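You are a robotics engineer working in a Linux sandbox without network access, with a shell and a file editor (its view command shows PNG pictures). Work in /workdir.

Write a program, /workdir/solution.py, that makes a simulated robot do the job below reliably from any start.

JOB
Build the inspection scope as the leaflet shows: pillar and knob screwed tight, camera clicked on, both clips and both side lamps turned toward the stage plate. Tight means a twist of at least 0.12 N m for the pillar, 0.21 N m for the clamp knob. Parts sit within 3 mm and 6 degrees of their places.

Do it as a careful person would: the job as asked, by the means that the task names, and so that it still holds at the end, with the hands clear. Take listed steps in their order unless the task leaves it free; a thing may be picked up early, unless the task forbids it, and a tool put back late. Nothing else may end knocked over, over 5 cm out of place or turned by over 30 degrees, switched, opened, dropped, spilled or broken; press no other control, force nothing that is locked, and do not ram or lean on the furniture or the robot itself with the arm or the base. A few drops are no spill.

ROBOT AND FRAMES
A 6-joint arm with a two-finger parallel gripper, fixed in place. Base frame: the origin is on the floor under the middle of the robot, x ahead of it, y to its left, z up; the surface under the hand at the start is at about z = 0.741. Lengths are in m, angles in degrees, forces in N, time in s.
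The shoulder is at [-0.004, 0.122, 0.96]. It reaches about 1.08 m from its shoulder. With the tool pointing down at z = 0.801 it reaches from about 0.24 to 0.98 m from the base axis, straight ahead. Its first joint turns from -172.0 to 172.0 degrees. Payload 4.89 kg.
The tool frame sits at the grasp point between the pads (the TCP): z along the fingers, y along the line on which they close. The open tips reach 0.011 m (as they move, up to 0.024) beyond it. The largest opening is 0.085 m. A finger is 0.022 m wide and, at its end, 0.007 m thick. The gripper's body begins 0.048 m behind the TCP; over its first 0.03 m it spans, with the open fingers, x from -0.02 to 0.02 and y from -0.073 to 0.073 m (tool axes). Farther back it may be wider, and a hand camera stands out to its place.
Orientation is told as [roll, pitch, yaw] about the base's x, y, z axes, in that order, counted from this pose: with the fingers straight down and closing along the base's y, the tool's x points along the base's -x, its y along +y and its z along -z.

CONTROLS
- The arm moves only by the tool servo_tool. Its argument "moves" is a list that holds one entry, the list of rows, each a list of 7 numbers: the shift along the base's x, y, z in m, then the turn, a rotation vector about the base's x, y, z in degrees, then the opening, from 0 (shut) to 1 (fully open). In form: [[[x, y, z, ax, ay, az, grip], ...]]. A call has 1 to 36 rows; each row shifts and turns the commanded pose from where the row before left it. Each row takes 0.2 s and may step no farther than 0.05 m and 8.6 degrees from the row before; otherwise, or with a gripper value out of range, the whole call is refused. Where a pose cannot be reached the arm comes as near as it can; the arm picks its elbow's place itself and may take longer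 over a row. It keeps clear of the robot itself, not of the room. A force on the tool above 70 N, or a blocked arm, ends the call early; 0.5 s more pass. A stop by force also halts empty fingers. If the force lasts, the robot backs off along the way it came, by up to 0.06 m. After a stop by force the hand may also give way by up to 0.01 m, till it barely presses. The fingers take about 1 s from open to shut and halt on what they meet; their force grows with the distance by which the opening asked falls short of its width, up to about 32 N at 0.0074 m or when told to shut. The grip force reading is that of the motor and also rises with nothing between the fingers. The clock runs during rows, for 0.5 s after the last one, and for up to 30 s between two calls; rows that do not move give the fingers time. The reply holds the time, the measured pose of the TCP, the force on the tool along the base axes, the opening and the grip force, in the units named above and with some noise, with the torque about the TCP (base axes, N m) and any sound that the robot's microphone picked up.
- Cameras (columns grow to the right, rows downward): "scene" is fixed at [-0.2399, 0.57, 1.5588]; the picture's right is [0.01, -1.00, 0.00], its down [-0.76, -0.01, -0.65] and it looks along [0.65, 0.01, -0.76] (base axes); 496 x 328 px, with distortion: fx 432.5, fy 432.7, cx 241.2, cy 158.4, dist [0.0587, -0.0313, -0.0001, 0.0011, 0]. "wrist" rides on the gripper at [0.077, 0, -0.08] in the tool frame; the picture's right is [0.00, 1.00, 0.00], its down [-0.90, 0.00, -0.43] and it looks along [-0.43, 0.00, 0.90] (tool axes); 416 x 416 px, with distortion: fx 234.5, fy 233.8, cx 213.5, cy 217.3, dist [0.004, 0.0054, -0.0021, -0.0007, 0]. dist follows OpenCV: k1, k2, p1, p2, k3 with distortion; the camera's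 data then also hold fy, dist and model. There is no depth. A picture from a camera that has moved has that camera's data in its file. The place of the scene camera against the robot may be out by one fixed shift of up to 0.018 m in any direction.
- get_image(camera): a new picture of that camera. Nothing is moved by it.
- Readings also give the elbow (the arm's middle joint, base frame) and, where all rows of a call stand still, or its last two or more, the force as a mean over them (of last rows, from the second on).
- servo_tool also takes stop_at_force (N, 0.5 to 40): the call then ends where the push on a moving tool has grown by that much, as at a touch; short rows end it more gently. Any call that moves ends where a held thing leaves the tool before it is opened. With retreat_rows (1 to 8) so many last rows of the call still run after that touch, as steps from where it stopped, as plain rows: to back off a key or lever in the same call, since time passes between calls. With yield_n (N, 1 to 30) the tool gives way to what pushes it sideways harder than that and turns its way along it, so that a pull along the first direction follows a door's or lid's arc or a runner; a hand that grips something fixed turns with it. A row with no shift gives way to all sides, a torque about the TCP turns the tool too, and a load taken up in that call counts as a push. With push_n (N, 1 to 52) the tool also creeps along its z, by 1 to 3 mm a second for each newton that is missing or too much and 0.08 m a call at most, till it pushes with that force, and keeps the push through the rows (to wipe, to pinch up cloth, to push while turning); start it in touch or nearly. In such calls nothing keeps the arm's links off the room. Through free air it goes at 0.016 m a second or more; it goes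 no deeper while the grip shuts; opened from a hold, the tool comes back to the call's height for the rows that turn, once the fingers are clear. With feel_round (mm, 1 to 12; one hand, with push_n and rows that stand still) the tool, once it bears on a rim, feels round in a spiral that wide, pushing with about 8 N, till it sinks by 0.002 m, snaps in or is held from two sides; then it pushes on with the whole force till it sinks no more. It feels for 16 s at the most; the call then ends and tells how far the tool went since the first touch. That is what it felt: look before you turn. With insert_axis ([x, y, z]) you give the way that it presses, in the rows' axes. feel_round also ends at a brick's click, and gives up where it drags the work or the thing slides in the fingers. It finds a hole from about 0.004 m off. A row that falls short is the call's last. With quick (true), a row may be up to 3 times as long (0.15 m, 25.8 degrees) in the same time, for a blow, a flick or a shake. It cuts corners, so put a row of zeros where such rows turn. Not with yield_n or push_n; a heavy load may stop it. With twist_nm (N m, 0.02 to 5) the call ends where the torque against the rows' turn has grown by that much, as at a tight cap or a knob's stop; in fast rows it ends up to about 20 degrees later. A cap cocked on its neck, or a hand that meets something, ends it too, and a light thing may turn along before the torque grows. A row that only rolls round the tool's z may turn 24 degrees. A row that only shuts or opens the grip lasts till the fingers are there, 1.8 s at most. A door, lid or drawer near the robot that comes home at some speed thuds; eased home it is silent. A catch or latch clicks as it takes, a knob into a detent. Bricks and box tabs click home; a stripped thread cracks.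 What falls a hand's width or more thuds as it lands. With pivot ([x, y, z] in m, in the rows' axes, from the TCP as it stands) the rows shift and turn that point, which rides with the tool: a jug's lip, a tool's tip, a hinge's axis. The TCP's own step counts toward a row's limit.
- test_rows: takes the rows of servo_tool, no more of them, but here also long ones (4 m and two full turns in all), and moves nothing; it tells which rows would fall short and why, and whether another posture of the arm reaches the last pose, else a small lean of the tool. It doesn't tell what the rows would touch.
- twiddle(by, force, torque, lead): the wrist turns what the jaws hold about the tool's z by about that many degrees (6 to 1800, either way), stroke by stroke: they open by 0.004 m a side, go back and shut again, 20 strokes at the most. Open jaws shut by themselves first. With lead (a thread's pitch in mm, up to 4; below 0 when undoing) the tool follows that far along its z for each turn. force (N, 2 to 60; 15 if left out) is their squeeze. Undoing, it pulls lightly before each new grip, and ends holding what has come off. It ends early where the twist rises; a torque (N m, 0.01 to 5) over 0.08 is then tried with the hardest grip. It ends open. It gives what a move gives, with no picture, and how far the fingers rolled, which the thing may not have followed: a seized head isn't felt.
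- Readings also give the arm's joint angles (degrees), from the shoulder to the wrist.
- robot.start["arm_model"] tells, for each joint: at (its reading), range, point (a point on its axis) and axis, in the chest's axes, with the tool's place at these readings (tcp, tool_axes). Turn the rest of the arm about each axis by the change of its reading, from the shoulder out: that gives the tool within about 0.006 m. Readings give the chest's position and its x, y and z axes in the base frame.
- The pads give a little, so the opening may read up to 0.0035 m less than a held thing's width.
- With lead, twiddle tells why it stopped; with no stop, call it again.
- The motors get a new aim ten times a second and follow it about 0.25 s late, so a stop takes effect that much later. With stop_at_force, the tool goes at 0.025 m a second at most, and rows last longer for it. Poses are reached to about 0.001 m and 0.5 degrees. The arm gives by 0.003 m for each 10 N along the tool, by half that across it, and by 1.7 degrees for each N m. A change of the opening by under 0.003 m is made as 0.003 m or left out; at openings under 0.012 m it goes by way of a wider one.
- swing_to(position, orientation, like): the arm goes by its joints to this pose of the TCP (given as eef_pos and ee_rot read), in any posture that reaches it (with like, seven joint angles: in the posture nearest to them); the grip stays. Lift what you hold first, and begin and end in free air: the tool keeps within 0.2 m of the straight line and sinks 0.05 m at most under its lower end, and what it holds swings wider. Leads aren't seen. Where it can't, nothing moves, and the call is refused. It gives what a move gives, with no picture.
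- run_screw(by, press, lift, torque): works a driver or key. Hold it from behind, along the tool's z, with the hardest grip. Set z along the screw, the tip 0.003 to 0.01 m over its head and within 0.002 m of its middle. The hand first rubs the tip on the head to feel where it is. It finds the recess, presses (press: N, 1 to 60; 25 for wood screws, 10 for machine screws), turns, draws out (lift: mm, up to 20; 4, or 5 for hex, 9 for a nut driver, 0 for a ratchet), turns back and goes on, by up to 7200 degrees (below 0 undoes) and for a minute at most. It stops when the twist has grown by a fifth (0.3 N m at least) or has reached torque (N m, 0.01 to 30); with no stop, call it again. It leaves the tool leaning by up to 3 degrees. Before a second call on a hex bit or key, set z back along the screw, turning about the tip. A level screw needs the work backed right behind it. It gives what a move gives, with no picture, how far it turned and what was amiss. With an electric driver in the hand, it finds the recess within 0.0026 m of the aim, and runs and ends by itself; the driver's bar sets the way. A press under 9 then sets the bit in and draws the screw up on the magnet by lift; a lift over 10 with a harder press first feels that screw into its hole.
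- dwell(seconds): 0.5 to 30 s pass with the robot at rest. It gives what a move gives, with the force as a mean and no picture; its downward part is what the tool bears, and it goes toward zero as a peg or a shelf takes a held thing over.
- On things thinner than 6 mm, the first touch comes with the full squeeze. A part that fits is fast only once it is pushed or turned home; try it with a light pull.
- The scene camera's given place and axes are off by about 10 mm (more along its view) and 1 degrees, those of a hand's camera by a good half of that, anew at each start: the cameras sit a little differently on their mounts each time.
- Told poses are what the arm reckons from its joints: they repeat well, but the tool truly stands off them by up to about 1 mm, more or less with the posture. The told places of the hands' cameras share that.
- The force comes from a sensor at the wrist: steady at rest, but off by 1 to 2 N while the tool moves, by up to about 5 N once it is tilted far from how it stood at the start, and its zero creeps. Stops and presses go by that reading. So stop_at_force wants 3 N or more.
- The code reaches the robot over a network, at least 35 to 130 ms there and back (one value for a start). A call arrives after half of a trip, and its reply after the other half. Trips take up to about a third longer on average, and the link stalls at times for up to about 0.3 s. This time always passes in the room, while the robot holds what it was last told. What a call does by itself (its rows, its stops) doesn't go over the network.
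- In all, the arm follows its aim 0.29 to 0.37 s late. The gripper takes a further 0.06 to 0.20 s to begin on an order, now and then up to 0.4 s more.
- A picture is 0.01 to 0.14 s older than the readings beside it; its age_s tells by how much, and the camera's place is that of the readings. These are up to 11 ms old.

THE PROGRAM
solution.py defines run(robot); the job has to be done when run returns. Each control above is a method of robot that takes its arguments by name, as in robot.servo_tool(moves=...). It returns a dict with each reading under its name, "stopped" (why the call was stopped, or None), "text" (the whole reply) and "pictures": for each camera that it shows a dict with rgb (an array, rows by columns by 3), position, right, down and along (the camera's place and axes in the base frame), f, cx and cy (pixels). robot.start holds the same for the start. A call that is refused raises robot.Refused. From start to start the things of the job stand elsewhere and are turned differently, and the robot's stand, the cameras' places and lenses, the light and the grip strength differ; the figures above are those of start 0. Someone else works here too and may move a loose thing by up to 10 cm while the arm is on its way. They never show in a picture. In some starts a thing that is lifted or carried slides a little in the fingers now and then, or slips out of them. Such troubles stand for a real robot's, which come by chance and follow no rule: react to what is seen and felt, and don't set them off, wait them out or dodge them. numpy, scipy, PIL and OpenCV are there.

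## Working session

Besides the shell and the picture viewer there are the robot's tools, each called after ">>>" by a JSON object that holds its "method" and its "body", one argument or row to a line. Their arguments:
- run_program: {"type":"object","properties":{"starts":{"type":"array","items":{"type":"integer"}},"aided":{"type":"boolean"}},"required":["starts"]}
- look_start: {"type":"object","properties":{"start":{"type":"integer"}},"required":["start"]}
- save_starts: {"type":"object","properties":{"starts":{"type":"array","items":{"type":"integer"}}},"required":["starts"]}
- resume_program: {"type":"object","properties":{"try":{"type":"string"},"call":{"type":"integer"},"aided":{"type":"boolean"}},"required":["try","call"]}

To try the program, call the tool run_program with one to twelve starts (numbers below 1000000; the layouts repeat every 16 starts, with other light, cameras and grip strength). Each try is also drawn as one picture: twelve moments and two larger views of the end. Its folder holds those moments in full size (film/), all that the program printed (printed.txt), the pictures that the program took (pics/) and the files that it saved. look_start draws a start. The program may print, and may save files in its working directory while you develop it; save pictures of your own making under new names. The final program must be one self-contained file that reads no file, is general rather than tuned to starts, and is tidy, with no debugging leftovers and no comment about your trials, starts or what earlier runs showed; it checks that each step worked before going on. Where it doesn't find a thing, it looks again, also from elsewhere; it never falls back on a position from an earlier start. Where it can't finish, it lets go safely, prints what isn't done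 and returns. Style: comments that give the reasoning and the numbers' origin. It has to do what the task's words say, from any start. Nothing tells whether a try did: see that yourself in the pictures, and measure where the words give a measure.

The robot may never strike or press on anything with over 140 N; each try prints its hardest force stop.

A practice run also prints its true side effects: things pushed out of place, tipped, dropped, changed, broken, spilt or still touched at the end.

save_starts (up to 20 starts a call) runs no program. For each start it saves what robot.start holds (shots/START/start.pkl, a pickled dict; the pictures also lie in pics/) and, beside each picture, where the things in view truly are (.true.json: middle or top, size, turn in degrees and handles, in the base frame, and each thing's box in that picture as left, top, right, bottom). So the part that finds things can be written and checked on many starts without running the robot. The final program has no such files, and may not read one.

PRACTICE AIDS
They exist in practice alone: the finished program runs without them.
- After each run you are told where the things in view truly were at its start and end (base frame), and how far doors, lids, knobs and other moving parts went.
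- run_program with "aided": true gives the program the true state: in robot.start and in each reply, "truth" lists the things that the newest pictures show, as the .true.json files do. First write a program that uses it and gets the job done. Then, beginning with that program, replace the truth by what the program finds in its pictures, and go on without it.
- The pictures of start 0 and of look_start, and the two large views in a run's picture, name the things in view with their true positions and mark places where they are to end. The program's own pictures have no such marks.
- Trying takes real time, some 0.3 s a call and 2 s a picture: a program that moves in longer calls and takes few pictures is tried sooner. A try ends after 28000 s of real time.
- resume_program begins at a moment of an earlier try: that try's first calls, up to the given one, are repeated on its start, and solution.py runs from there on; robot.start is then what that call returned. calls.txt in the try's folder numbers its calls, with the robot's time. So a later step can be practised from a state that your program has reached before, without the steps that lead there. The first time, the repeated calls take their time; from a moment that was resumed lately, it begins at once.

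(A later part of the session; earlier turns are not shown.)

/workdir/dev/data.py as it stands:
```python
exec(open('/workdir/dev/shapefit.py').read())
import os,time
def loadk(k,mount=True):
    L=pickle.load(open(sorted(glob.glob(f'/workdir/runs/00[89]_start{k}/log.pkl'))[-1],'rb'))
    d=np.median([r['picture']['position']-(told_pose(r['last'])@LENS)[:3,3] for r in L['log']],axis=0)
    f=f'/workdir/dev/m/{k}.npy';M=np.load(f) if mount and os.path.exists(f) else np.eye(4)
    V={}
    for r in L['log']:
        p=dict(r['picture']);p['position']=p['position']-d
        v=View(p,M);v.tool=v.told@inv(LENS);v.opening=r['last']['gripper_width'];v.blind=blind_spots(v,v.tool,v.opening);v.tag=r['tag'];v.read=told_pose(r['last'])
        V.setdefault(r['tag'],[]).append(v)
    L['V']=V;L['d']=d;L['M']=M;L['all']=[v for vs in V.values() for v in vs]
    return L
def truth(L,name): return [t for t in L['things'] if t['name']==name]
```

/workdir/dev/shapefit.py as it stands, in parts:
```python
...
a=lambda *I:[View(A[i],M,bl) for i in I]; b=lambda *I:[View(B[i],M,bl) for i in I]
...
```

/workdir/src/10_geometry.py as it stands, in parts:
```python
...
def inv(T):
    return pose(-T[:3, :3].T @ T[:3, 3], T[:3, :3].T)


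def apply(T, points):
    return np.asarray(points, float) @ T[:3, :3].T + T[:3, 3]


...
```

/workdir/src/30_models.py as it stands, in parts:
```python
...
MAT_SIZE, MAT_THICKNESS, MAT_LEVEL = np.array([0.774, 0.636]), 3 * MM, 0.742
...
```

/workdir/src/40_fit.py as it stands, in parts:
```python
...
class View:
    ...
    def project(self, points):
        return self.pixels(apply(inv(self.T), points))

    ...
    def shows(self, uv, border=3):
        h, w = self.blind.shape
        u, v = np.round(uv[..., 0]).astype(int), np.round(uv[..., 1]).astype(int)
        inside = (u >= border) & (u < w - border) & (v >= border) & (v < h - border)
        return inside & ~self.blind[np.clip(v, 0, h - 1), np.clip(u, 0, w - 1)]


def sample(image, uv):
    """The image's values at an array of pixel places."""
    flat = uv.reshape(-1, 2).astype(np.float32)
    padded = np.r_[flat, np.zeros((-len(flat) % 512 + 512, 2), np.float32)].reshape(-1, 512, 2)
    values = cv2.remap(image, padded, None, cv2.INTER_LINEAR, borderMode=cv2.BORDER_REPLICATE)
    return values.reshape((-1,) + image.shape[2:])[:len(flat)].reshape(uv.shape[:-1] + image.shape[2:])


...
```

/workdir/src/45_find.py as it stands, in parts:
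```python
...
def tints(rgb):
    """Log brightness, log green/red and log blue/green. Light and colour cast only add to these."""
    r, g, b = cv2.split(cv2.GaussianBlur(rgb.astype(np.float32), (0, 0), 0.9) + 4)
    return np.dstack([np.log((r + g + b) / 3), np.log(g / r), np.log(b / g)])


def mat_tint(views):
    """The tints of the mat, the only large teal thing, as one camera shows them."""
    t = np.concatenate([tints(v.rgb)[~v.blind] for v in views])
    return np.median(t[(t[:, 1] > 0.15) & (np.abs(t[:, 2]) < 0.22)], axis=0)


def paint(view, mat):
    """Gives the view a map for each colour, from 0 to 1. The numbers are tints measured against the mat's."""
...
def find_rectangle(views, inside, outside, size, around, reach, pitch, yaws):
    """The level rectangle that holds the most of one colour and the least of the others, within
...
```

```bash
cd /workdir && cat src/50_arm.py src/55_terrain.py src/60_motion.py
```

```text
# ---------------------------------------------------------------- the hand and the arm

FULL = 0.0853                        # the opening that the fingers read when wide open
DOWN = pose(R=np.diag([-1.0, 1.0, -1.0]))      # the tool at roll = pitch = yaw = 0
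LENS = shift(0.077, 0, -0.080) @ turn(Y, -25.54) @ turn(Z, 90)      # the hand camera, in the tool's frame
PAD_LENGTH, PAD_WIDTH = 0.0375, 0.022


def tip_reach(opening):
    """How far the tips stand beyond the TCP: each finger swings on a link of 57.5 mm, which
    gives the stated 11 mm when open and 24 mm when shut."""
    return 0.011 - 0.044 + np.sqrt(0.0575 ** 2 - (0.037 - (FULL - opening) / 2) ** 2)


class Box:
    def __init__(self, T, half):
        self.T, self.half = T, np.asarray(half, float)
        self.corners = apply(T, self.half * (np.indices((2, 2, 2)).reshape(3, -1).T * 2 - 1))

    def distance(self, points):
        """Distance to the box, below zero inside it."""
        q = np.abs((points - self.T[:3, 3]) @ self.T[:3, :3]) - self.half
        return np.linalg.norm(np.maximum(q, 0), axis=-1) + np.minimum(q.max(-1), 0)

    def wire(self, pitch):
        """Points along the box's edges."""
        c = self.corners
        return np.concatenate([np.linspace(c[i], c[i + k], 2 + int(np.linalg.norm(c[i] - c[i + k]) / pitch))
                               for k in (1, 2, 4) for i in range(8) if not i & k])

    def shell(self, pitch):
        """Points on the box's faces."""
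        axes = [np.linspace(-h, h, 2 + int(2 * h / pitch)) for h in self.half]
        grid = np.stack(np.meshgrid(*axes), -1).reshape(-1, 3)
        return apply(self.T, grid[(np.abs(grid) > self.half - 1e-9).any(1)])


def link(a, b, width, thickness):
    """A box from a to b, which are (y, z) in the tool's frame, in mm; its width lies along x."""
    a, b = np.array([0.0, *a]), np.array([0.0, *b])
    along = unit(b - a)
    return Box(pose((a + b) / 2 * MM, np.c_[X, np.cross(along, X), along]),
               np.array([width, thickness, np.linalg.norm(b - a)]) / 2 * MM)


@functools.lru_cache(maxsize=None)
def hand_boxes(tenths):
    """The hand's +y half at an opening in tenths of a mm, as measured in pictures of it: pad,
    finger back, knuckle, outer link, inner link, palm; then the camera and its strut."""
    h, tip = tenths / 20, tip_reach(tenths * 1e-4) / MM
    elbow = (54 + 0.26 * h, -62 - 0.62 * h)
    return [link((h + 3.3, tip - 37.5), (h + 3.3, tip), 22, 6.6),
            link((h + 8, tip - 42), (h + 8, tip - 4), 16, 9),
            link((h + 14.5, tip - 54), (h + 14.5, tip - 37.5), 29, 25),
            link((h + 21, tip - 42), elbow, 29, 19),
            link((13.2, -80), (h + 7.6, tip - 41), 39, 13),
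            link((0, -110), (0, -62), 38, 76),
            Box(LENS @ shift(z=-0.013), (0.017, 0.017, 0.016)),
            Box(shift(0.052, 0, -0.115) @ turn(Y, -28), (0.025, 0.008, 0.007))]


@functools.lru_cache(maxsize=None)
def hand_points(millimetres):
    """Points on the fingers, and on the rest of the hand, at an opening."""
    boxes = hand_boxes(10 * millimetres)
    fingers = np.concatenate([p for b in boxes[:2] for p in (b.wire(3 * MM), b.shell(7 * MM))])
    rest = np.concatenate([b.shell(8 * MM) for b in boxes[2:6]])
    camera = np.concatenate([b.shell(8 * MM) for b in boxes[6:]])
    return np.r_[fingers, fingers * (1, -1, 1)], np.r_[rest, rest * (1, -1, 1), camera]


def blind_spots(view, tool, opening):
    """The pixels that the fingers and their links cover."""
    mask = np.zeros(view.rgb.shape[:2], np.uint8)
    for box in hand_boxes(round(opening * 1e4))[:6]:
        for side in (1, -1):
            c = apply(inv(view.T) @ tool, box.wire(0.01) * (1, side, 1))
            uv = view.pixels(c[c[:, 2] > 0.02])
            cv2.fillConvexPoly(mask, cv2.convexHull(np.round(uv).astype(np.int32)), 1)
    return cv2.dilate(mask, np.ones((5, 5), np.uint8)) > 0


class Kinematics:
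    """The arm's inverse kinematics, in the posture that it starts in (elbow up, wrist down).
    The lengths are taken from the start's arm_model."""

    def __init__(self, start):
        m = start["arm_model"]
        p, axis = np.array(m["point"]), np.array(m["axis"])
        self.foot = np.array(start["chest position"]) + p[0]
        left = axis[1]

        def across(v):
            return np.linalg.norm(v - left * (v @ left))

        self.upper, self.fore = across(p[3] - p[1]), across(p[4] - p[3])
        self.side = (p[5] - p[0]) @ left
        self.knuckle = abs((p[6] - p[5]) @ axis[5])
        self.hand = (np.array(m["tcp"]) - p[5]) @ np.array(m["tool_axes"][2])

    def solve(self, T):
        """For tool poses (n, 4, 4): the elbow's bend, the second wrist joint and the roll joint in
        degrees (the bend is 0 out of reach), and points along the links with their radii."""
        tool = T[:, :3, 2]
        wrist = T[:, :3, 3] - self.hand * tool
        w = wrist - self.foot
        q1 = np.arctan2(w[:, 1], w[:, 0]) - np.arcsin(self.side / np.maximum(np.hypot(w[:, 0], w[:, 1]), 0.14))
        out = np.c_[np.cos(q1), np.sin(q1), 0 * q1]
        left = np.cross(Z, out)
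        ahead = unit(np.cross(tool, left))
        second = wrist - self.knuckle * ahead
        u, z = ((second - self.foot) * out).sum(1), second[:, 2] - self.foot[2]
        bend = np.arccos(np.clip((u * u + z * z - self.upper ** 2 - self.fore ** 2)
                                 / (2 * self.upper * self.fore), -1, 1))
        q2 = np.arctan2(u, z) - np.arctan2(self.fore * np.sin(bend), self.upper + self.fore * np.cos(bend))
        elbow = self.foot + self.upper * (np.sin(q2)[:, None] * out + np.cos(q2)[:, None] * Z)
        first = second - self.side * left
        roll = np.arctan2((T[:, :3, 1] * ahead).sum(1), -(T[:, :3, 0] * ahead).sum(1))
        swing = np.arccos(np.clip((tool * left).sum(1), -1, 1))
        # Housings as strings of balls; their lengths and radii are those seen in the pictures.
        links = ((elbow - 0.02 * left, elbow + 0.16 * left, 0.062, 4), (elbow, first, 0.044, 11),
                 (first - 0.025 * left, second, 0.046, 6), (second - 0.025 * ahead, wrist, 0.046, 5),
                 (wrist - 0.025 * tool, wrist + (self.hand - 0.138) * tool, 0.043, 7))
        balls = np.concatenate([np.linspace(a, b, n, axis=1) for a, b, _, n in links], 1)
        radii = np.concatenate([np.full(n, r) for _, _, r, n in links])
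        return np.degrees(bend), np.degrees(swing), np.degrees(roll), balls, radii

    def coordinates(self, T):
        """A pose as azimuth, radius, height, lean (two numbers) and spin. Going straight in these
        goes round the robot, and the spin is counted so that the roll joint never has to wrap."""
        x, y, _ = T[:3, 3] - self.foot
        azimuth = np.arctan2(y, x)
        local = turn(Z, -np.degrees(azimuth)) @ T
        upright = aligned(local, -Z)
        lean = Rotation.from_matrix(local[:3, :3] @ upright[:3, :3].T).as_rotvec()
        roll = self.solve(T[None])[2][0]
        spin = wrap(yaw_of(upright @ DOWN) + roll) - roll
        return np.array([azimuth, np.hypot(x, y), T[2, 3], lean[0], lean[1], np.radians(spin)])

    def poses(self, c):
        about = Rotation.from_rotvec
        R = about(c[:, :1] * Z) * about(np.c_[c[:, 3:5], 0 * c[:, 0]]) * about(c[:, 5:] * Z)
        p = np.c_[self.foot[:2] + c[:, 1:2] * np.c_[np.cos(c[:, 0]), np.sin(c[:, 0])], c[:, 2]]
        return poses_of(p, R.as_matrix() @ DOWN[:3, :3])

    def strain(self, T, terrain):
        """0 for easy poses, more near the arm's limits, and infinite where it can't go or where a
        link would touch the room, the hand camera or the fingers."""
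        bend, swing, roll, balls, radii = self.solve(T)
        gap = terrain.link_gap(balls)
        hand = spread_out(T, np.array([LENS[:3, 3], (0, 0.05, -0.06), (0, -0.05, -0.06), (0, 0, 0)]))
        own = (np.linalg.norm(hand[:, :, None] - balls[:, None, :20], axis=3) - radii[:20]).min((1, 2))
        sideways = np.abs(swing - 90)
        possible = (bend > 14) & (bend < 150) & (sideways < 66) & (np.abs(roll) < 170) & (gap > 0) & (own > 0.045)
        near = (np.maximum(35 - bend, 0) / 15 + np.maximum(sideways - 45, 0) / 15
                + np.maximum(np.abs(roll) - 155, 0) / 15 + np.maximum(0.02 - gap, 0) / 0.02)
        return np.where(possible, near, np.inf)


# ---------------------------------------------------------------- what is in the way

class Terrain:
    """The height of all that stands on the bench, on a millimetre grid in the mat's frame, and the
    same with everything grown by margins. What is clear of it stays clear when lifted straight up."""
    LOW, SIZE = np.array([-0.62, -0.46]), (900, 1200)
    MARGINS = (1, 3, 7, 15, 25)

    def __init__(self, mat, bodies):
        self.back = inv(mat)
        tri = np.concatenate([apply(self.back @ b.T, b.shape.triangles) for b in bodies])
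        tri = tri[np.cross(tri[:, 1] - tri[:, 0], tri[:, 2] - tri[:, 0])[:, 2] > 1e-10]
        tops = tri[:, :, 2].max(1)
        cells = np.round((tri[:, :, :2] - self.LOW) / MM * 16).astype(np.int32)
        height = np.full(self.SIZE, -MAT_THICKNESS, np.float32)
        for i in np.argsort(tops):
            cv2.fillConvexPoly(height, cells[i], float(tops[i]), shift=4)
        self.maps = {0: height}
        for margin in range(1, self.MARGINS[-1] + 1):       # crosses and squares by turns grow it roundly
            height = cv2.dilate(height, cv2.getStructuringElement((cv2.MORPH_RECT, cv2.MORPH_CROSS)[margin % 2], (3, 3)))
            if margin in self.MARGINS:
                self.maps[margin] = height
        # The lowest place for the middle of a link: a ball of 46 mm, and 12 mm to spare.
        r2 = 0.058 ** 2 - ((np.indices((23, 23)) - 11) ** 2).sum(0) * (5 * MM) ** 2
        self.for_links = ndimage.grey_dilation(self.maps[3][::5, ::5], footprint=r2 > 0,
                                               structure=np.sqrt(np.maximum(r2, 0)), mode="nearest")

    def _above(self, points, heights, pitch):
        p = apply(self.back, points)
        column = np.clip((p[..., 0] - self.LOW[0]) / pitch + 0.5, 0, heights.shape[1] - 1).astype(int)
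        row = np.clip((p[..., 1] - self.LOW[1]) / pitch + 0.5, 0, heights.shape[0] - 1).astype(int)
        return p[..., 2] - heights[row, column]

    def above(self, points, margin=0):
        """How high points are over what lies within margin mm of them."""
        return self._above(points, self.maps[margin], MM)

    def link_gap(self, balls):
        return self._above(balls, self.for_links, 5 * MM).min(-1)

    def clears(self, T, points, margin, height):
        """For each pose, whether its points keep margin mm to the side and height mm over everything."""
        return self.above(spread_out(T, points), margin).min(1) > height * MM

    def in_sight(self, eye, target, near):
        """Whether nothing stands between the eye and the last stretch, near, before the target."""
        way = np.linalg.norm(eye - target)
        return bool(self.above(target + unit(eye - target) * np.arange(near, way, 3 * MM)[:, None]).min(initial=1) > 0)


# ---------------------------------------------------------------- moving and looking

class Trouble(Exception):
    """Something did not go as planned; the step at hand has to look again."""


def told_pose(reading):
    return pose(reading["eef_pos"], Rotation.from_euler("xyz", reading["ee_rot"], degrees=True).as_matrix()) @ DOWN


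def orientations():
    """Tool orientations to choose viewpoints from: all spins, leaning by up to 40 degrees."""
    leans = [np.eye(4)] + [turn(turn(Z, a)[:3, 0], lean) for lean in (20, 40) for a in range(0, 360, 45)]
    return np.array([(lean @ turn(Z, spin) @ DOWN)[:3, :3] for lean in leans for spin in range(0, 360, 20)])


class Arm:
    ORIENTATIONS = orientations()

    def __init__(self, robot):
        self.robot, self.reading = robot, robot.start
        self.kinematics = Kinematics(robot.start)
        self.aim = self.tool                  # the commanded pose, from which rows go on
        self.asked = FULL                     # the commanded opening
        self.load = np.zeros((0, 3))          # points of what is held, in the tool's frame
        self.mount = np.eye(4)                # how the hand camera sits, against its told place
        self.offsets = []                     # told camera places against those that follow from the tool's
        self.chance = np.random.default_rng(0)

    @property
    def tool(self):
        return told_pose(self.reading)

    @property
    def opening(self):
        return self.reading["gripper_width"]

    def picture(self):
        """A view from the hand camera. Its told places stand off the tool's by a small fixed shift."""
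        picture = dict(self.robot.get_image(camera="wrist")["pictures"]["wrist"])
        self.offsets.append(picture["position"] - (self.tool @ LENS)[:3, 3])
        picture["position"] = picture["position"] - np.median(self.offsets, axis=0)
        view = View(picture, self.mount)
        view.tool, view.opening = view.told @ inv(LENS), self.opening
        view.blind = blind_spots(view, view.tool, view.opening)
        return view

    def took(self, reading):
        """Notes the reply of a control that leaves the tool at a place of its own finding."""
        self.reading = reading
        self.aim = self.tool
        return reading

    def follow(self, poses, rest=0, **options):
        """Sends the tool through poses, one a row, and then rests for some rows. Gives the reason
        for an early stop, or None."""
        poses = list(poses)
        poses += (poses[-1:] or [self.aim]) * rest
        grip = float(np.clip(self.asked / FULL, 0, 1))
        size = -(-len(poses) // -(-len(poses) // 36))       # even shares, 36 rows at the most
        for first in range(0, len(poses), size):
            rows = []
            for T in poses[first:first + size]:
                spin = Rotation.from_matrix(T[:3, :3] @ self.aim[:3, :3].T).as_rotvec(degrees=True)
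                rows.append([*map(float, T[:3, 3] - self.aim[:3, 3]), *map(float, spin), grip])
                self.aim = T
            self.reading = self.robot.servo_tool(moves=[rows], **options)
            if self.reading["stopped"]:
                self.aim = self.tool
                return self.reading["stopped"]
        return None

    def line(self, goal, step=0.015, rest=0, **options):
        """Goes straight to a pose, step metres a row."""
        start, way = self.aim, goal[:3, 3] - self.aim[:3, 3]
        spin = Rotation.from_matrix(goal[:3, :3] @ start[:3, :3].T).as_rotvec()
        rows = max(1, int(np.ceil(max(np.linalg.norm(way) / step, np.linalg.norm(spin) / min(0.14, step / 0.15)))))
        t = np.arange(1, rows + 1)[:, None] / rows
        return self.follow(poses_of(start[:3, 3] + t * way, Rotation.from_rotvec(t * spin).as_matrix() @ start[:3, :3]),
                           rest, **options)

    def grip(self, opening, rest=1):
        self.asked = min(opening, FULL)
        return self.follow([], 1 + rest)

    def _legs(self, a, b):
        """Lists of corners for ways from a to b, the plainest first: straight; up, over and down,
        drawn in toward the robot where the reach asks for it; then ways by chance."""
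        yield [a, b]
        for draw_in in (0, 0.04, 0.1, 0.2):
            for rise in (0, 0.02, 0.05, 0.09, 0.14, 0.2, 0.28):
                a2, b2 = a.copy(), b.copy()
                for c in (a2, b2):
                    c[1:3] = min(c[1], max(a[1], b[1]) - draw_in), max(a[2], b[2]) + rise
                yield [a, a2, b2, b]
        for _ in range(500):
            up = np.array([0, 0, 1.0, 0, 0, 0])
            a2, b2 = (c + up * self.chance.uniform(0, 0.2) for c in (a, b))
            vias = [c + (d - c) * self.chance.uniform(0, 0.6, 6) + self.chance.normal(0, (0.1, 0.06, 0.03, 0.2, 0.2, 0.2))
                    for c, d in ((a2, b2), (b2, a2))]
            for c in vias:
                c[2] = max(c[2], self.chance.uniform(0.9, 1.15))
            yield [a, a2, *vias, b2, b]

    def _rows(self, corners, step, degrees):
        """Poses along the legs, easing in and out so that the lagging arm does not cut the corners."""
        rows = []
        for a, b in zip(corners, corners[1:]):
            probe = self.kinematics.poses(np.linspace(a, b, 11))
            size = 10 * max(np.linalg.norm(np.diff(probe[:, :3, 3], axis=0), axis=1).max() / step,
                            turn_between(probe[1:], probe[:-1]).max() / degrees)
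            if size > 1e-3:
                t = np.linspace(0, 1, 3 + int(1.5 * size))[1:, None]
                rows.append(a + (b - a) * (t - 0.5 * np.sin(2 * np.pi * t) / (2 * np.pi)))
        return self.kinematics.poses(np.concatenate(rows or [corners[-1][None]]))

    def _passable(self, corners, terrain, points):
        T = self._rows(corners, 0.018, 6)
        ends = self.kinematics.poses(np.array([corners[0], corners[-1]]))
        away = np.min([np.linalg.norm(T[:, :2, 3] - e[:2, 3], axis=1) + 0.15 * np.radians(turn_between(T, e))
                       for e in ends], axis=0)
        possible = np.isfinite(self.kinematics.strain(T, terrain))
        leaving = np.linalg.norm(T[:, :3, 3] - ends[0, :3, 3], axis=1) + away < 0.02      # it may start at a limit
        if not (possible | leaving).all() or np.abs(np.diff(self.kinematics.solve(T)[2])).max(initial=0) > 30:
            return False
        # The margin grows with the way from either end; only sideways travel needs one.
        level = np.searchsorted(terrain.MARGINS, 0.3 * away / MM)
        return all(terrain.clears(T[(level == k) & ~leaving], points, margin, margin).all()
                   for k, margin in enumerate((0,) + terrain.MARGINS))

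    def route(self, goal, terrain):
        """Rows that take the hand and its load to a pose, clear of everything; None if none are found."""
        fingers, rest = hand_points(round(self.opening / MM))
        points = np.r_[fingers[::3], rest[::2], self.load]
        for corners in self._legs(self.kinematics.coordinates(self.aim), self.kinematics.coordinates(goal)):
            if self._passable(corners, terrain, points):
                return self._rows(corners, 0.046, 8.2)
        return None

    def travel(self, goal, terrain):
        rows = self.route(goal, terrain)
        if rows is None:
            raise Trouble("no free way for the arm")
        stop = self.follow(rows, rest=2)
        if stop:
            raise Trouble(stop)
        if np.linalg.norm(self.tool[:3, 3] - goal[:3, 3]) > 5 * MM or turn_between(self.tool, goal) > 3:
            self.aim = self.tool
            raise Trouble("the arm fell short")

    def look(self, target, distance, terrain, like=None, where=(0.0, -0.2), apart=(), size=0.03):
        """Takes a view of a target from about a distance, the tool oriented about like a given pose.
        where: the target's place in the picture (tangents right and down); apart: views to
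        differ from; size: the target's radius, within which nothing counts as hiding it."""
        like = self.aim if like is None else like
        R = np.r_[like[None, :3, :3], self.ORIENTATIONS]
        options = [(ray, further, cost + 4 * (further - 1)) for further in (1, 1.25, 1.6, 2.1)
                   for ray, cost in ((where, 0), ((0.45, -0.3), 0.7), ((-0.45, -0.3), 0.7), ((0, -0.6), 0.7), ((0, 0.1), 0.7))]
        sights = np.concatenate([R @ LENS[:3, :3] @ unit([*ray, 1]) for ray, _, _ in options])
        further, cost = (np.repeat([o[k] for o in options], len(R)) for k in (1, 2))
        R = np.tile(R, (len(options), 1, 1))
        eyes = target - sights * (distance * further)[:, None]
        T = poses_of(eyes - R @ LENS[:3, 3], R)
        cost = cost + turn_between(T, like) / 25 + self.kinematics.strain(T, terrain)
        cost += np.maximum(0.5 + sights[:, 2], 0) * 20                    # no flatter than 30 degrees
        for view in apart:
            cost += np.maximum(40 - np.degrees(np.arccos(np.clip(sights @ unit(target - view.eye), -1, 1))), 0) / 5
        points = np.concatenate([*hand_points(round(self.opening / MM)), self.load])[::2]
        tries = 0
        for i in np.argsort(cost)[:np.isfinite(cost).sum()]:
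            if terrain.in_sight(eyes[i], target, size) and terrain.clears(T[i:i + 1], points, 15, 20)[0]:
                if self.route(T[i], terrain) is not None:
                    self.travel(T[i], terrain)
                    return self.picture()
                tries += 1
                if tries > 3:
                    break
        raise Trouble("no place to look from")
```

```bash
cd /workdir && cat dev/collect.py dev/vis.py dev/cal.py dev/fake.py
```

```text
import pickle
def find_mat(v,foot):
    pitch=0.005
    xs=np.arange(-1.4,1.4,pitch)
    W=np.stack([*np.meshgrid(xs,xs),np.full((len(xs),)*2,0.742)],-1)
    c=apply(inv(v.T),W);uv=v.pixels(c);seen=v.shows(uv)&(c[...,2]>0.1)
    r,g,b=np.moveaxis(sample(cv2.GaussianBlur(v.smooth,(0,0),1),uv)+4,-1,0)
    a,c=np.log(g/r),np.log(b/g)
    m=(a>0.12)&(abs(c)<0.25)&seen
    a0,c0=np.median(a[m]),np.median(c[m])
    vote=(((abs(a-a0)<0.45*a0)&(abs(c-c0)<0.09)&seen)*1.0-((a<a0-0.5)&seen)).astype(np.float32)
    best=[]
    mid=(len(xs)/2,)*2
    for yaw in np.arange(0,180,1.0):
        M=cv2.getRotationMatrix2D(mid,yaw,1)
        s=cv2.blur(cv2.warpAffine(vote,M,vote.shape),tuple(np.round(MAT_SIZE/pitch).astype(int)))
        _,top,_,at=cv2.minMaxLoc(s)
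        best.append((top,yaw,*(cv2.invertAffineTransform(M)@[*at,1]*pitch-1.4)))
    top,yaw,x,y=max(best)
    T=shift(x,y,0.742)@turn(Z,yaw)
    return T if T[:3,1]@(T[:3,3]-foot)>0 else T@turn(Z,180)
class Spy:
    def __init__(s,r): s.r=r; s.start=r.start; s.log=[]; s.tag=''; s.last=r.start; s.truth={}
    def servo_tool(s,**k):
        s.last=s.r.servo_tool(**k)
        if s.last['stopped']: print('STOP',s.tag,s.last['stopped'])
        return s.last
    def get_image(s,**k):
        r=s.r.get_image(**k); s.log.append(dict(tag=s.tag,picture=r['pictures']['wrist'],truth=r.get('truth'),last={k:v for k,v in s.last.items() if k not in('pictures','truth')}))
        for t in r['truth']: s.truth[t['name'],tuple(np.round(t['centre'],2))]=t
        return r
def run(robot):
    robot=Spy(robot); arm=Arm(robot)
    v=View(robot.start['pictures']['scene']); mat=find_mat(v,arm.kinematics.foot)
    best=[]
    for dx in (-.06,0,.06):
      for dy in (-.04,0,.04):
        b=Body(LEAFLET,mat@shift(-0.022+dx,0.153+dy,0));q=fit(b,[v],weight=spread((50,50,1),(.5,.5,10)),reaches=(14,8,4,2));best.append((q,dx,dy,b))
    leaf=max(best)[3].T
    room=[Body(MAT,mat),Body(LEAFLET_ROOM,leaf@shift(0,-0.015,0)),Body(SURROUNDINGS,mat@shift(-0.01,0,0))]
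    ter=Terrain(mat,room+[Body(Shape([('x',block((-600,600),(-400,400),(0,160)))],pitch=200),mat)])
    def look(tag,*a,**k):
        robot.tag=tag
        try: return arm.look(*a,**k)
        except Trouble as e: print(tag,e)
    fwd=mat@turn(Z,90)@DOWN
    for x,y in ((.4,-.28),(.17,-.28),(-.08,-.28),(-.32,-.28),(-.34,.04),(-.12,-.08),(.12,-.06),(.33,.14),(.38,-.08)):
            look('survey',apply(mat,(x,y,0)),0.33,ter,like=fwd,where=(0,-0.25),size=0.2)
    things=list(robot.truth.values())
    def box(t):
        z0,z1=t['foot_top_z'];s=np.array(t['size'])*500
        if t['tilt']>30: s[:2]=s.max()
        if t['name']=='scope base': z1=0.778
        return Body(Shape([('x',block((-s[0],s[0]),(-s[1],s[1]),(0,z1*1000-742)))],pitch=30),shift(*t['centre'][:2],0.742)@turn(Z,t['yaw']))
    ter=Terrain(mat,room+[box(t) for t in things]+[Body(Shape([('x',block((-600,600),(-400,400),(0,40)))],pitch=200),mat)])
    base=[t for t in things if t['name']=='scope base'][0];c=np.array([*base['centre'][:2],0.756])
    out=np.degrees(np.arctan2(c[1],c[0]-0.06))
    for spin,lean,way in ((0,30,0),(-70,35,-90),(-120,0,0),(0,25,180),(70,35,90),(120,0,0)):
        R=turn(turn(Z,out+way-90)[:3,0],lean)@turn(Z,out+spin)@DOWN
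        look('base',c,0.24,ter,like=R,where=(0,-0.25),size=0.05)
    robot.tag='fingers'
    for w in (0.04,0.015,FULL):
        arm.grip(w,2)
        if w<FULL: arm.picture()
    fwd=turn(Z,out)@DOWN
    for t in sorted(things,key=lambda t:np.arctan2(t['centre'][1],t['centre'][0])):
        if t['name'] in ('stage clip','side lamp','top washer','camera adapter') or t['tilt']>2:
            v=look(t['name'],np.array(t['centre']),0.15,ter,like=fwd,where=(-0.4,-0.15),size=0.06)
            if v: look(t['name'],np.array(t['centre']),0.15,ter,where=(0.4,-0.15),apart=[v],size=0.06)
    robot.tag='end'
    arm.line(moved(arm.aim,Z*0.05))
    pickle.dump(dict(log=robot.log,start=robot.start,mat=mat,leaf=leaf,things=things),open('log.pkl','wb'))
    print(len(robot.log),'pictures',robot.last['time_s'])
import sys,pickle,glob
sys.path.insert(0,'/workdir/dev')
import numpy as np, cv2
np.set_printoptions(precision=4,suppress=True,linewidth=200)
for f in sorted(glob.glob('/workdir/src/*.py')):
    exec(compile(open(f).read(),f,'exec'),globals())
from sheet import sheet
def show(view,centre,half,sc,bodies=(),label=None,gamma=0.65,others=(),matches=None):
    u=view.project(np.array([centre]))[0] if centre is not None else np.array([208,208.])
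    M=np.array([[sc,0,-(u[0]-half)*sc],[0,sc,-(u[1]-half)*sc]],float)
    im=cv2.warpAffine(view.rgb[:,:,::-1],M,(int(2*half*sc),int(2*half*sc)),flags=cv2.INTER_CUBIC)
    im=(255*(im/255.)**gamma).astype(np.uint8)
    for b in bodies:
        e=visible_edges(view,b,[o for o in list(bodies)+list(others) if o is not b],2.0)
        for q,s in zip(e.uv@M[:,:2].T+M[:,2],e.outline):
            cv2.circle(im,(int(q[0]*8),int(q[1]*8)),7,(0,255,0) if s else (0,0,255),-1,cv2.LINE_AA,3)
    if label is not None: cv2.putText(im,str(label),(3,18),0,0.55,(0,255,255),2)
    return im
exec(open('/workdir/dev/vis.py').read())
def bundle(views,bodies,mount,reaches=(12,8,5,3,2,2),vs=(0.3,0.05),pairs=None,fixmount=False,verbose=True):
    nb=len(bodies);nv=len(views);D=[np.eye(4) for v in views]
    for reach in reaches:
        for v,d in zip(views,D): v.T=v.told@mount@d
        ms=[(i,j,Match(v,b,[o for o in bodies if o is not b],reach)) for i,v in enumerate(views) for j,b in enumerate(bodies) if pairs is None or (i,j) in pairs]
        for scale in np.geomspace(reach,reach/2.5,4):
            n=6*(1+nb+nv);H=np.zeros((n,n));g=np.zeros(n)
            H[:6,:6]+=spread(10,2) if not fixmount else spread(1e-3,1e-3)
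            for j in range(nb): H[6+6*j:12+6*j,6+6*j:12+6*j]+=spread(20,20)
            for i in range(nv):
                k=6*(1+nb+i);W=spread(*vs);H[k:k+6,k:k+6]+=W;g[k:k+6]-=W@step_between(np.eye(4),D[i])
            for i,j,m in ms:
                r,w,Jb,Jc=m.equations(scale)
                idx=np.r_[0:6,6+6*j:12+6*j,6*(1+nb+i):6*(2+nb+i)];J=np.c_[Jc,Jb,Jc]
                H[np.ix_(idx,idx)]+=(J.T*w)@J;g[idx]+=(J.T*w)@r
            x=np.linalg.solve(H,g)
            mount=twisted(mount,x[:6])
            for j,b in enumerate(bodies): b.T=twisted(b.T,x[6+6*j:12+6*j])
            for i,v in enumerate(views):
                D[i]=twisted(D[i],x[6*(1+nb+i):6*(2+nb+i)]);v.T=v.told@mount@D[i]
    if verbose:
        print('mount',fmt(mount))
        for b in bodies: print(b.name,b.T[:3,3],'yaw %.2f tilt %.2f'%(yaw_of(b.T),tilt_of(b.T)))
        for i in range(nv): print(i,fmt(D[i]),[round(float(m.equations(1.2)[1].mean()),2) for a,j,m in ms if a==i and len(m.points)])
    return mount
def fmt(T):
    s=step_between(np.eye(4),T); return np.round(np.r_[s[:3]*1000,np.degrees(s[3:])],2)
def rings(shape,bodies_views,solids,axes=None):
    """For each circle of the lathe solids: measured change of radius, height, and centre."""
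    out={}
    for body,v,others in bodies_views:
        m=Match(v,body,others,2.5); r,w,J,_=m.equations(0.9)
        for k,at in solids.items():
            q=(m.points-np.array(at)*MM)/MM; rad=np.hypot(q[:,0],q[:,1]); t=shape.tangents[m.e.index]
            for i in np.nonzero(shape.solid[m.e.index]==k)[0]:
                key=(k,round(rad[i]*2)/2 if abs(t[i,2])<0.1 else round(rad[i]),round(q[i,2],1) if abs(t[i,2])<0.1 else -99)
                g=J[i,:3]*MM
                out.setdefault(key,[]).append([g[:2]@q[i,:2]/rad[i],g[2],g[0],g[1],r[i],w[i]])
    for key in sorted(out):
        a=np.array(out[key]);J=a[:,:4];w=a[:,5]
        if w.sum()<8: continue
        H=(J.T*w)@J+np.eye(4)*0.5
        print(key,'n',len(a),'w %.2f'%w.mean(),'dr,dz,dx,dy',np.round(np.linalg.solve(H,(J.T*w)@a[:,4]),2),'sd',np.round(0.5*np.sqrt(np.diag(np.linalg.inv(H))),2)[:2])
def load(run):
    L=pickle.load(open(glob.glob(f'/workdir/runs/{run}*/log.pkl')[0],'rb'))
    return [r['pictures'].get('wrist') for r in L]
def openblind():
    m=np.zeros((416,416),np.uint8)
    cv2.fillPoly(m,[np.array([(0,330),(60,320),(95,270),(135,262),(142,300),(100,416),(0,416)]),np.array([(416,330),(385,320),(350,270),(305,262),(298,300),(345,416),(416,416)])],1)
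    m[408:]=1
    return m>0
def plane(view,o,ex,ey,xr,yr,res=0.15,label=None,gamma=0.6):
    xs=np.arange(*xr,res)+res/2; ys=np.arange(yr[1],yr[0],-res)-res/2
    A,B=np.meshgrid(xs,ys); W=np.array(o)+A[...,None]*MM*ex+B[...,None]*MM*ey
    uv=view.project(W.reshape(-1,3)).reshape(len(ys),len(xs),2).astype(np.float32)
    im=cv2.remap(view.rgb[:,:,::-1],uv[...,0],uv[...,1],cv2.INTER_CUBIC); im=(255*(im/255.)**gamma).astype(np.uint8)
    for gx in range(-200,200,5):
        for gy in range(-200,200,5):
            cv2.circle(im,(int((gx-xr[0])/res),int((yr[1]-gy)/res)),2 if gx%10==0 and gy%10==0 else 1,(0,0,255) if gx and gy else (255,255,0),-1)
    if label is not None: cv2.putText(im,str(label),(3,18),0,0.55,(0,255,255),2)
    return im
def side(view,o,xr,yr,**k):
    d=np.array(o)-view.eye; ex=unit(np.cross(d,Z)); return plane(view,o,ex,Z,xr,yr,**k)
import pickle,json,sys,time
exec(open('/workdir/solution.py').read())
class Fake:
    def __init__(s,k):
        s.start=pickle.load(open(f'/workdir/shots/{k}/start.pkl','rb'));s.T=told_pose(s.start);s.g=1;s.t=0
        s.truth=json.load(open(f'/workdir/shots/{k}/pics/000_scene.true.json'))['things']
    def servo_tool(s,moves,**k):
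        assert len(moves[0])<=36
        for r in moves[0]:
            assert np.linalg.norm(r[:3])<=0.05 and np.linalg.norm(r[3:6])<=8.6,r
            s.T=pose(s.T[:3,3]+r[:3],Rotation.from_rotvec(r[3:6],degrees=True).as_matrix()@s.T[:3,:3]);s.g=r[6];s.t+=0.2
        s.t+=.6
        return {'stopped':None,'time_s':s.t,'hardest press of base, trunk or arm so far':0,'eef_pos':s.T[:3,3],'ee_rot':Rotation.from_matrix((s.T@DOWN)[:3,:3]).as_euler('xyz',degrees=True),'gripper_width':s.g*FULL}
    def get_image(s,camera):
        C=s.T@LENS;p=dict(s.start['pictures']['wrist'],position=C[:3,3],right=C[:3,0],down=C[:3,1],along=C[:3,2])
        return dict(pictures=dict(wrist=p),truth=s.truth)
for k in map(int,sys.argv[1:]):
    t=time.time();run(Fake(k));print(k,time.time()-t)
```

```bash
cd /workdir && cat dev/sheet.py; cat runs/008_start3/printed.txt | head; cat runs/009_start10/printed.txt | head; cat > dev/t16.py <<'E'
exec(open('/workdir/dev/data.py').read())
ims=[]
for k in (3,10):
    L=loadk(k);V=L['V']['survey'];print(len(V),mat_tint(V))
    for v in V[:9]: ims.append(cv2.resize(v.rgb[:,:,::-1],(220,220),interpolation=cv2.INTER_AREA))
    while len(ims)%5: ims.append(ims[-1]*0)
cv2.imwrite('v/a.png',np.vstack([np.hstack(ims[i:i+5]) for i in range(0,len(ims),5)]))
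E
OMP_NUM_THREADS=1 python dev/t16.py
```

```text
import sys,pickle,cv2,numpy as np
sys.path.insert(0,'/workdir/dev')
from lib0 import *
def sheet(ims,cols,out):
    h=max(i.shape[0] for i in ims);w=max(i.shape[1] for i in ims)
    rows=(len(ims)+cols-1)//cols
    S=np.zeros((rows*h,cols*w,3),np.uint8)
    for k,i in enumerate(ims): S[k//cols*h:k//cols*h+i.shape[0],k%cols*w:k%cols*w+i.shape[1]]=i
    cv2.imwrite(out,S)
def crop(p,X,half,sc,gamma=0.7,label=None):
    u=project(p,X)[0] if X is not None else np.array([208,208])
    M=np.array([[sc,0,-(u[0]-half)*sc],[0,sc,-(u[1]-half)*sc]],float)
    im=cv2.warpAffine(p['rgb'][:,:,::-1],M,(int(2*half*sc),int(2*half*sc)),flags=cv2.INTER_CUBIC)
    im=(255*(im/255.)**gamma).astype(np.uint8)
    if label is not None: cv2.putText(im,str(label),(3,18),0,0.6,(0,0,255),2)
    return im
def ortho(p,c,yaw,z,half,res,gamma=0.7,grid=0.01,label=None):
    hx,hy=(half,half) if np.isscalar(half) else half
    xs=np.arange(-hx,hx,res)+res/2; ys=-(np.arange(-hy,hy,res)+res/2)
    X,Y=np.meshgrid(xs,ys); W=np.stack([X,Y,0*X],-1).reshape(-1,3)@rz(yaw).T+[c[0],c[1],z]
    uv=project(p,W).reshape(len(ys),len(xs),2).astype(np.float32)
    im=cv2.remap(p['rgb'][:,:,::-1],uv[...,0],uv[...,1],cv2.INTER_CUBIC)
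    im=(255*(im/255.)**gamma).astype(np.uint8)
    if grid:
        for gx in np.arange(-int(hx/grid),int(hx/grid)+1):
            for gy in np.arange(-int(hy/grid),int(hy/grid)+1):
                cv2.circle(im,(int((gx*grid+hx)/res),int((hy-gy*grid)/res)),2 if gx%5==0 and gy%5==0 else 1,(0,0,255) if gx and gy else (255,0,0),-1)
    if label is not None: cv2.putText(im,str(label),(3,18),0,0.6,(0,0,255),2)
    return im
stage clip no place to look from
stage clip no place to look from
side lamp no place to look from
25 pictures 104.1
29 pictures 110.3
9 [ 4.5064  0.3182 -0.0068]
9 [4.4553 0.3309 0.0418]
```

View /workdir/v/a.png

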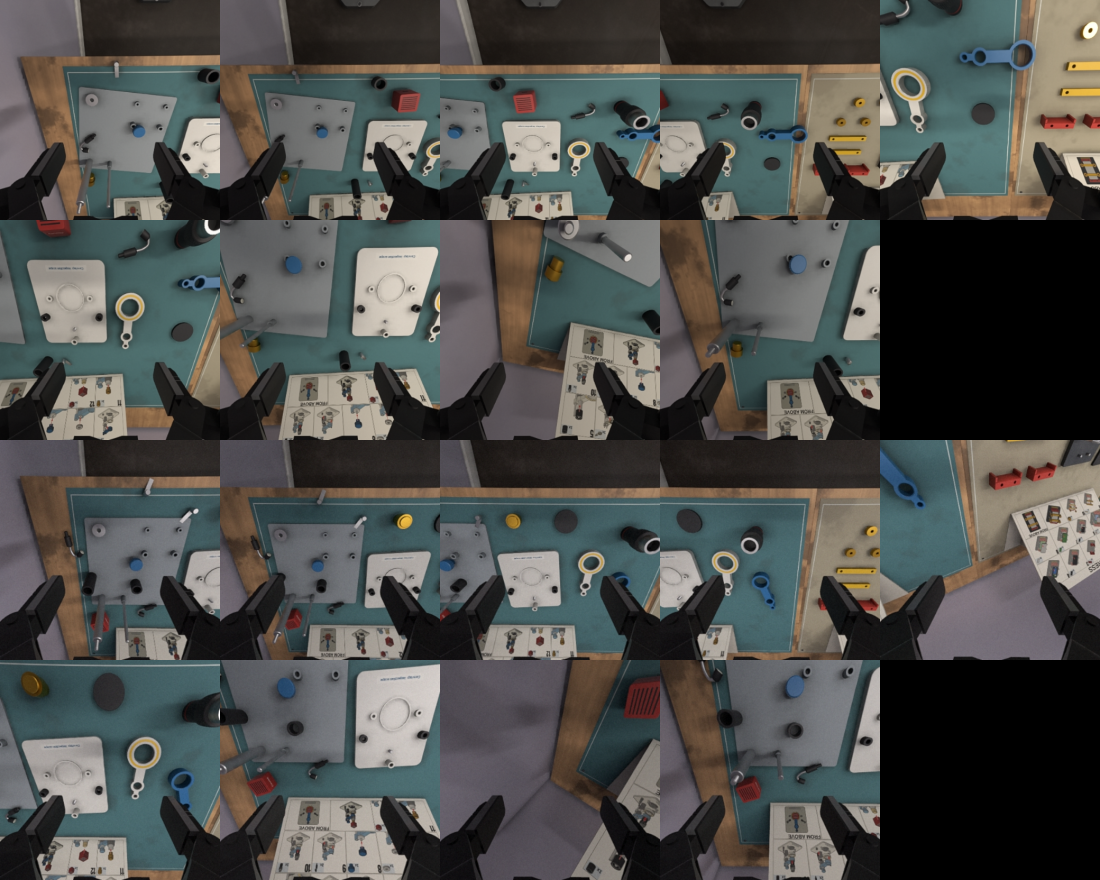

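```bash
cd /workdir && cat > dev/t16.py <<'E'
exec(open('/workdir/dev/data.py').read())
for k in range(16):
    L=loadk(k);V=L['V']['survey'];ref=mat_tint(V);out=[]
    g=np.stack([*np.meshgrid(np.linspace(-.06,.06,20),np.linspace(-.06,.06,20)),np.zeros((20,20))],-1).reshape(-1,3)
    P=apply(L['mat'],g+(.24,-.12,.005))
    for v in (V[0],V[1],V[6]):
        uv=v.project(P);out.append(np.round(np.median(sample(tints(v.rgb),uv[v.shows(uv)]),0)-ref,2))
    for v in V: paint(v,ref)
    mat,q=find_rectangle(V,'teal',['wood'],MAT_SIZE,L['mat'],0.48,0.002,np.arange(-3,3.1,.5))
    print(k,np.round(ref,2),*out,fmt(inv(L['mat'])@mat)[[0,1,5]],round(q,2))
E
OMP_NUM_THREADS=1 python dev/t16.py
```

```text
0 [4.35 0.35 0.02] [ 0.39 -0.31 -0.  ] [ 0.38 -0.31 -0.  ] [ 0.11 -0.31  0.01] [ -2. -20.   0.] 0.47
1 [4.54 0.3  0.01] [ 0.3  -0.31  0.  ] [ 0.28 -0.31  0.  ] [ 0.22 -0.31  0.01] [-23.82  10.42  -1.  ] 0.46
2 [4.59 0.4  0.05] [ 0.25 -0.31  0.  ] [ 0.29 -0.31  0.  ] [ 0.19 -0.31  0.  ] [-3.89  6.07 -1.  ] 0.48
3 [ 4.51  0.32 -0.01] [ 0.39 -0.31  0.  ] [ 0.25 -0.31  0.  ] [ 0.2  -0.31  0.01] [-476.17    5.69    1.  ] 0.49
4 [4.54 0.34 0.03] [ 0.28 -0.31 -0.  ] [ 0.32 -0.31 -0.  ] [ 0.11 -0.31  0.01] [26.28 15.54 -1.  ] 0.46
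5 [4.48 0.35 0.04] [ 0.23 -0.31 -0.  ] [ 0.32 -0.31 -0.  ] [ 0.01 -0.31  0.01] [2. 0. 0.] 0.47
6 [4.43 0.32 0.02] [ 0.27 -0.31  0.  ] [ 0.18 -0.31  0.  ] [ 0.11 -0.31  0.01] [-18. -22.   0.] 0.48
7 [4.49 0.38 0.04] [ 0.32 -0.31  0.  ] [ 0.25 -0.31  0.  ] [ 0.12 -0.31  0.01] [-22.  14.   0.] 0.49
8 [ 4.46  0.32 -0.  ] [ 0.36 -0.31 -0.  ] [ 0.33 -0.31 -0.  ] [ 0.21 -0.31  0.01] [ 42. -16.   0.] 0.48
9 [ 4.4   0.32 -0.01] [ 0.27 -0.31  0.  ] [ 0.32 -0.31  0.  ] [ 0.14 -0.31  0.01] [ -4.63 -35.92  -1.  ] 0.48
10 [4.46 0.33 0.04] [ 0.24 -0.31  0.  ] [ 0.19 -0.31  0.  ] [ 0.1  -0.31  0.01] [-467.63  -20.25    1.5 ] 0.5
11 [4.42 0.36 0.03] [ 0.25 -0.31 -0.  ] [ 0.29 -0.31  0.  ] [ 0.07 -0.31  0.01] [-0.38 22.    1.  ] 0.44
12 [4.57 0.33 0.  ] [ 0.26 -0.31 -0.  ] [ 0.22 -0.31 -0.  ] [ 0.02 -0.31  0.  ] [6. 0. 0.] 0.46
13 [4.43 0.38 0.05] [ 0.15 -0.32  0.  ] [ 0.14 -0.31  0.  ] [ 0.03 -0.32  0.01] [-479.89  -10.57    1.5 ] 0.49
14 [4.28 0.36 0.01] [ 0.32 -0.32  0.  ] [ 0.24 -0.32  0.  ] [ 0.17 -0.32  0.01] [ 2.   -0.03 -1.  ] 0.49
15 [4.33 0.36 0.  ] [ 0.2  -0.32 -0.  ] [ 0.28 -0.32 -0.  ] [ 0.05 -0.32  0.01] [-480.03    1.81    0.5 ] 0.51
```

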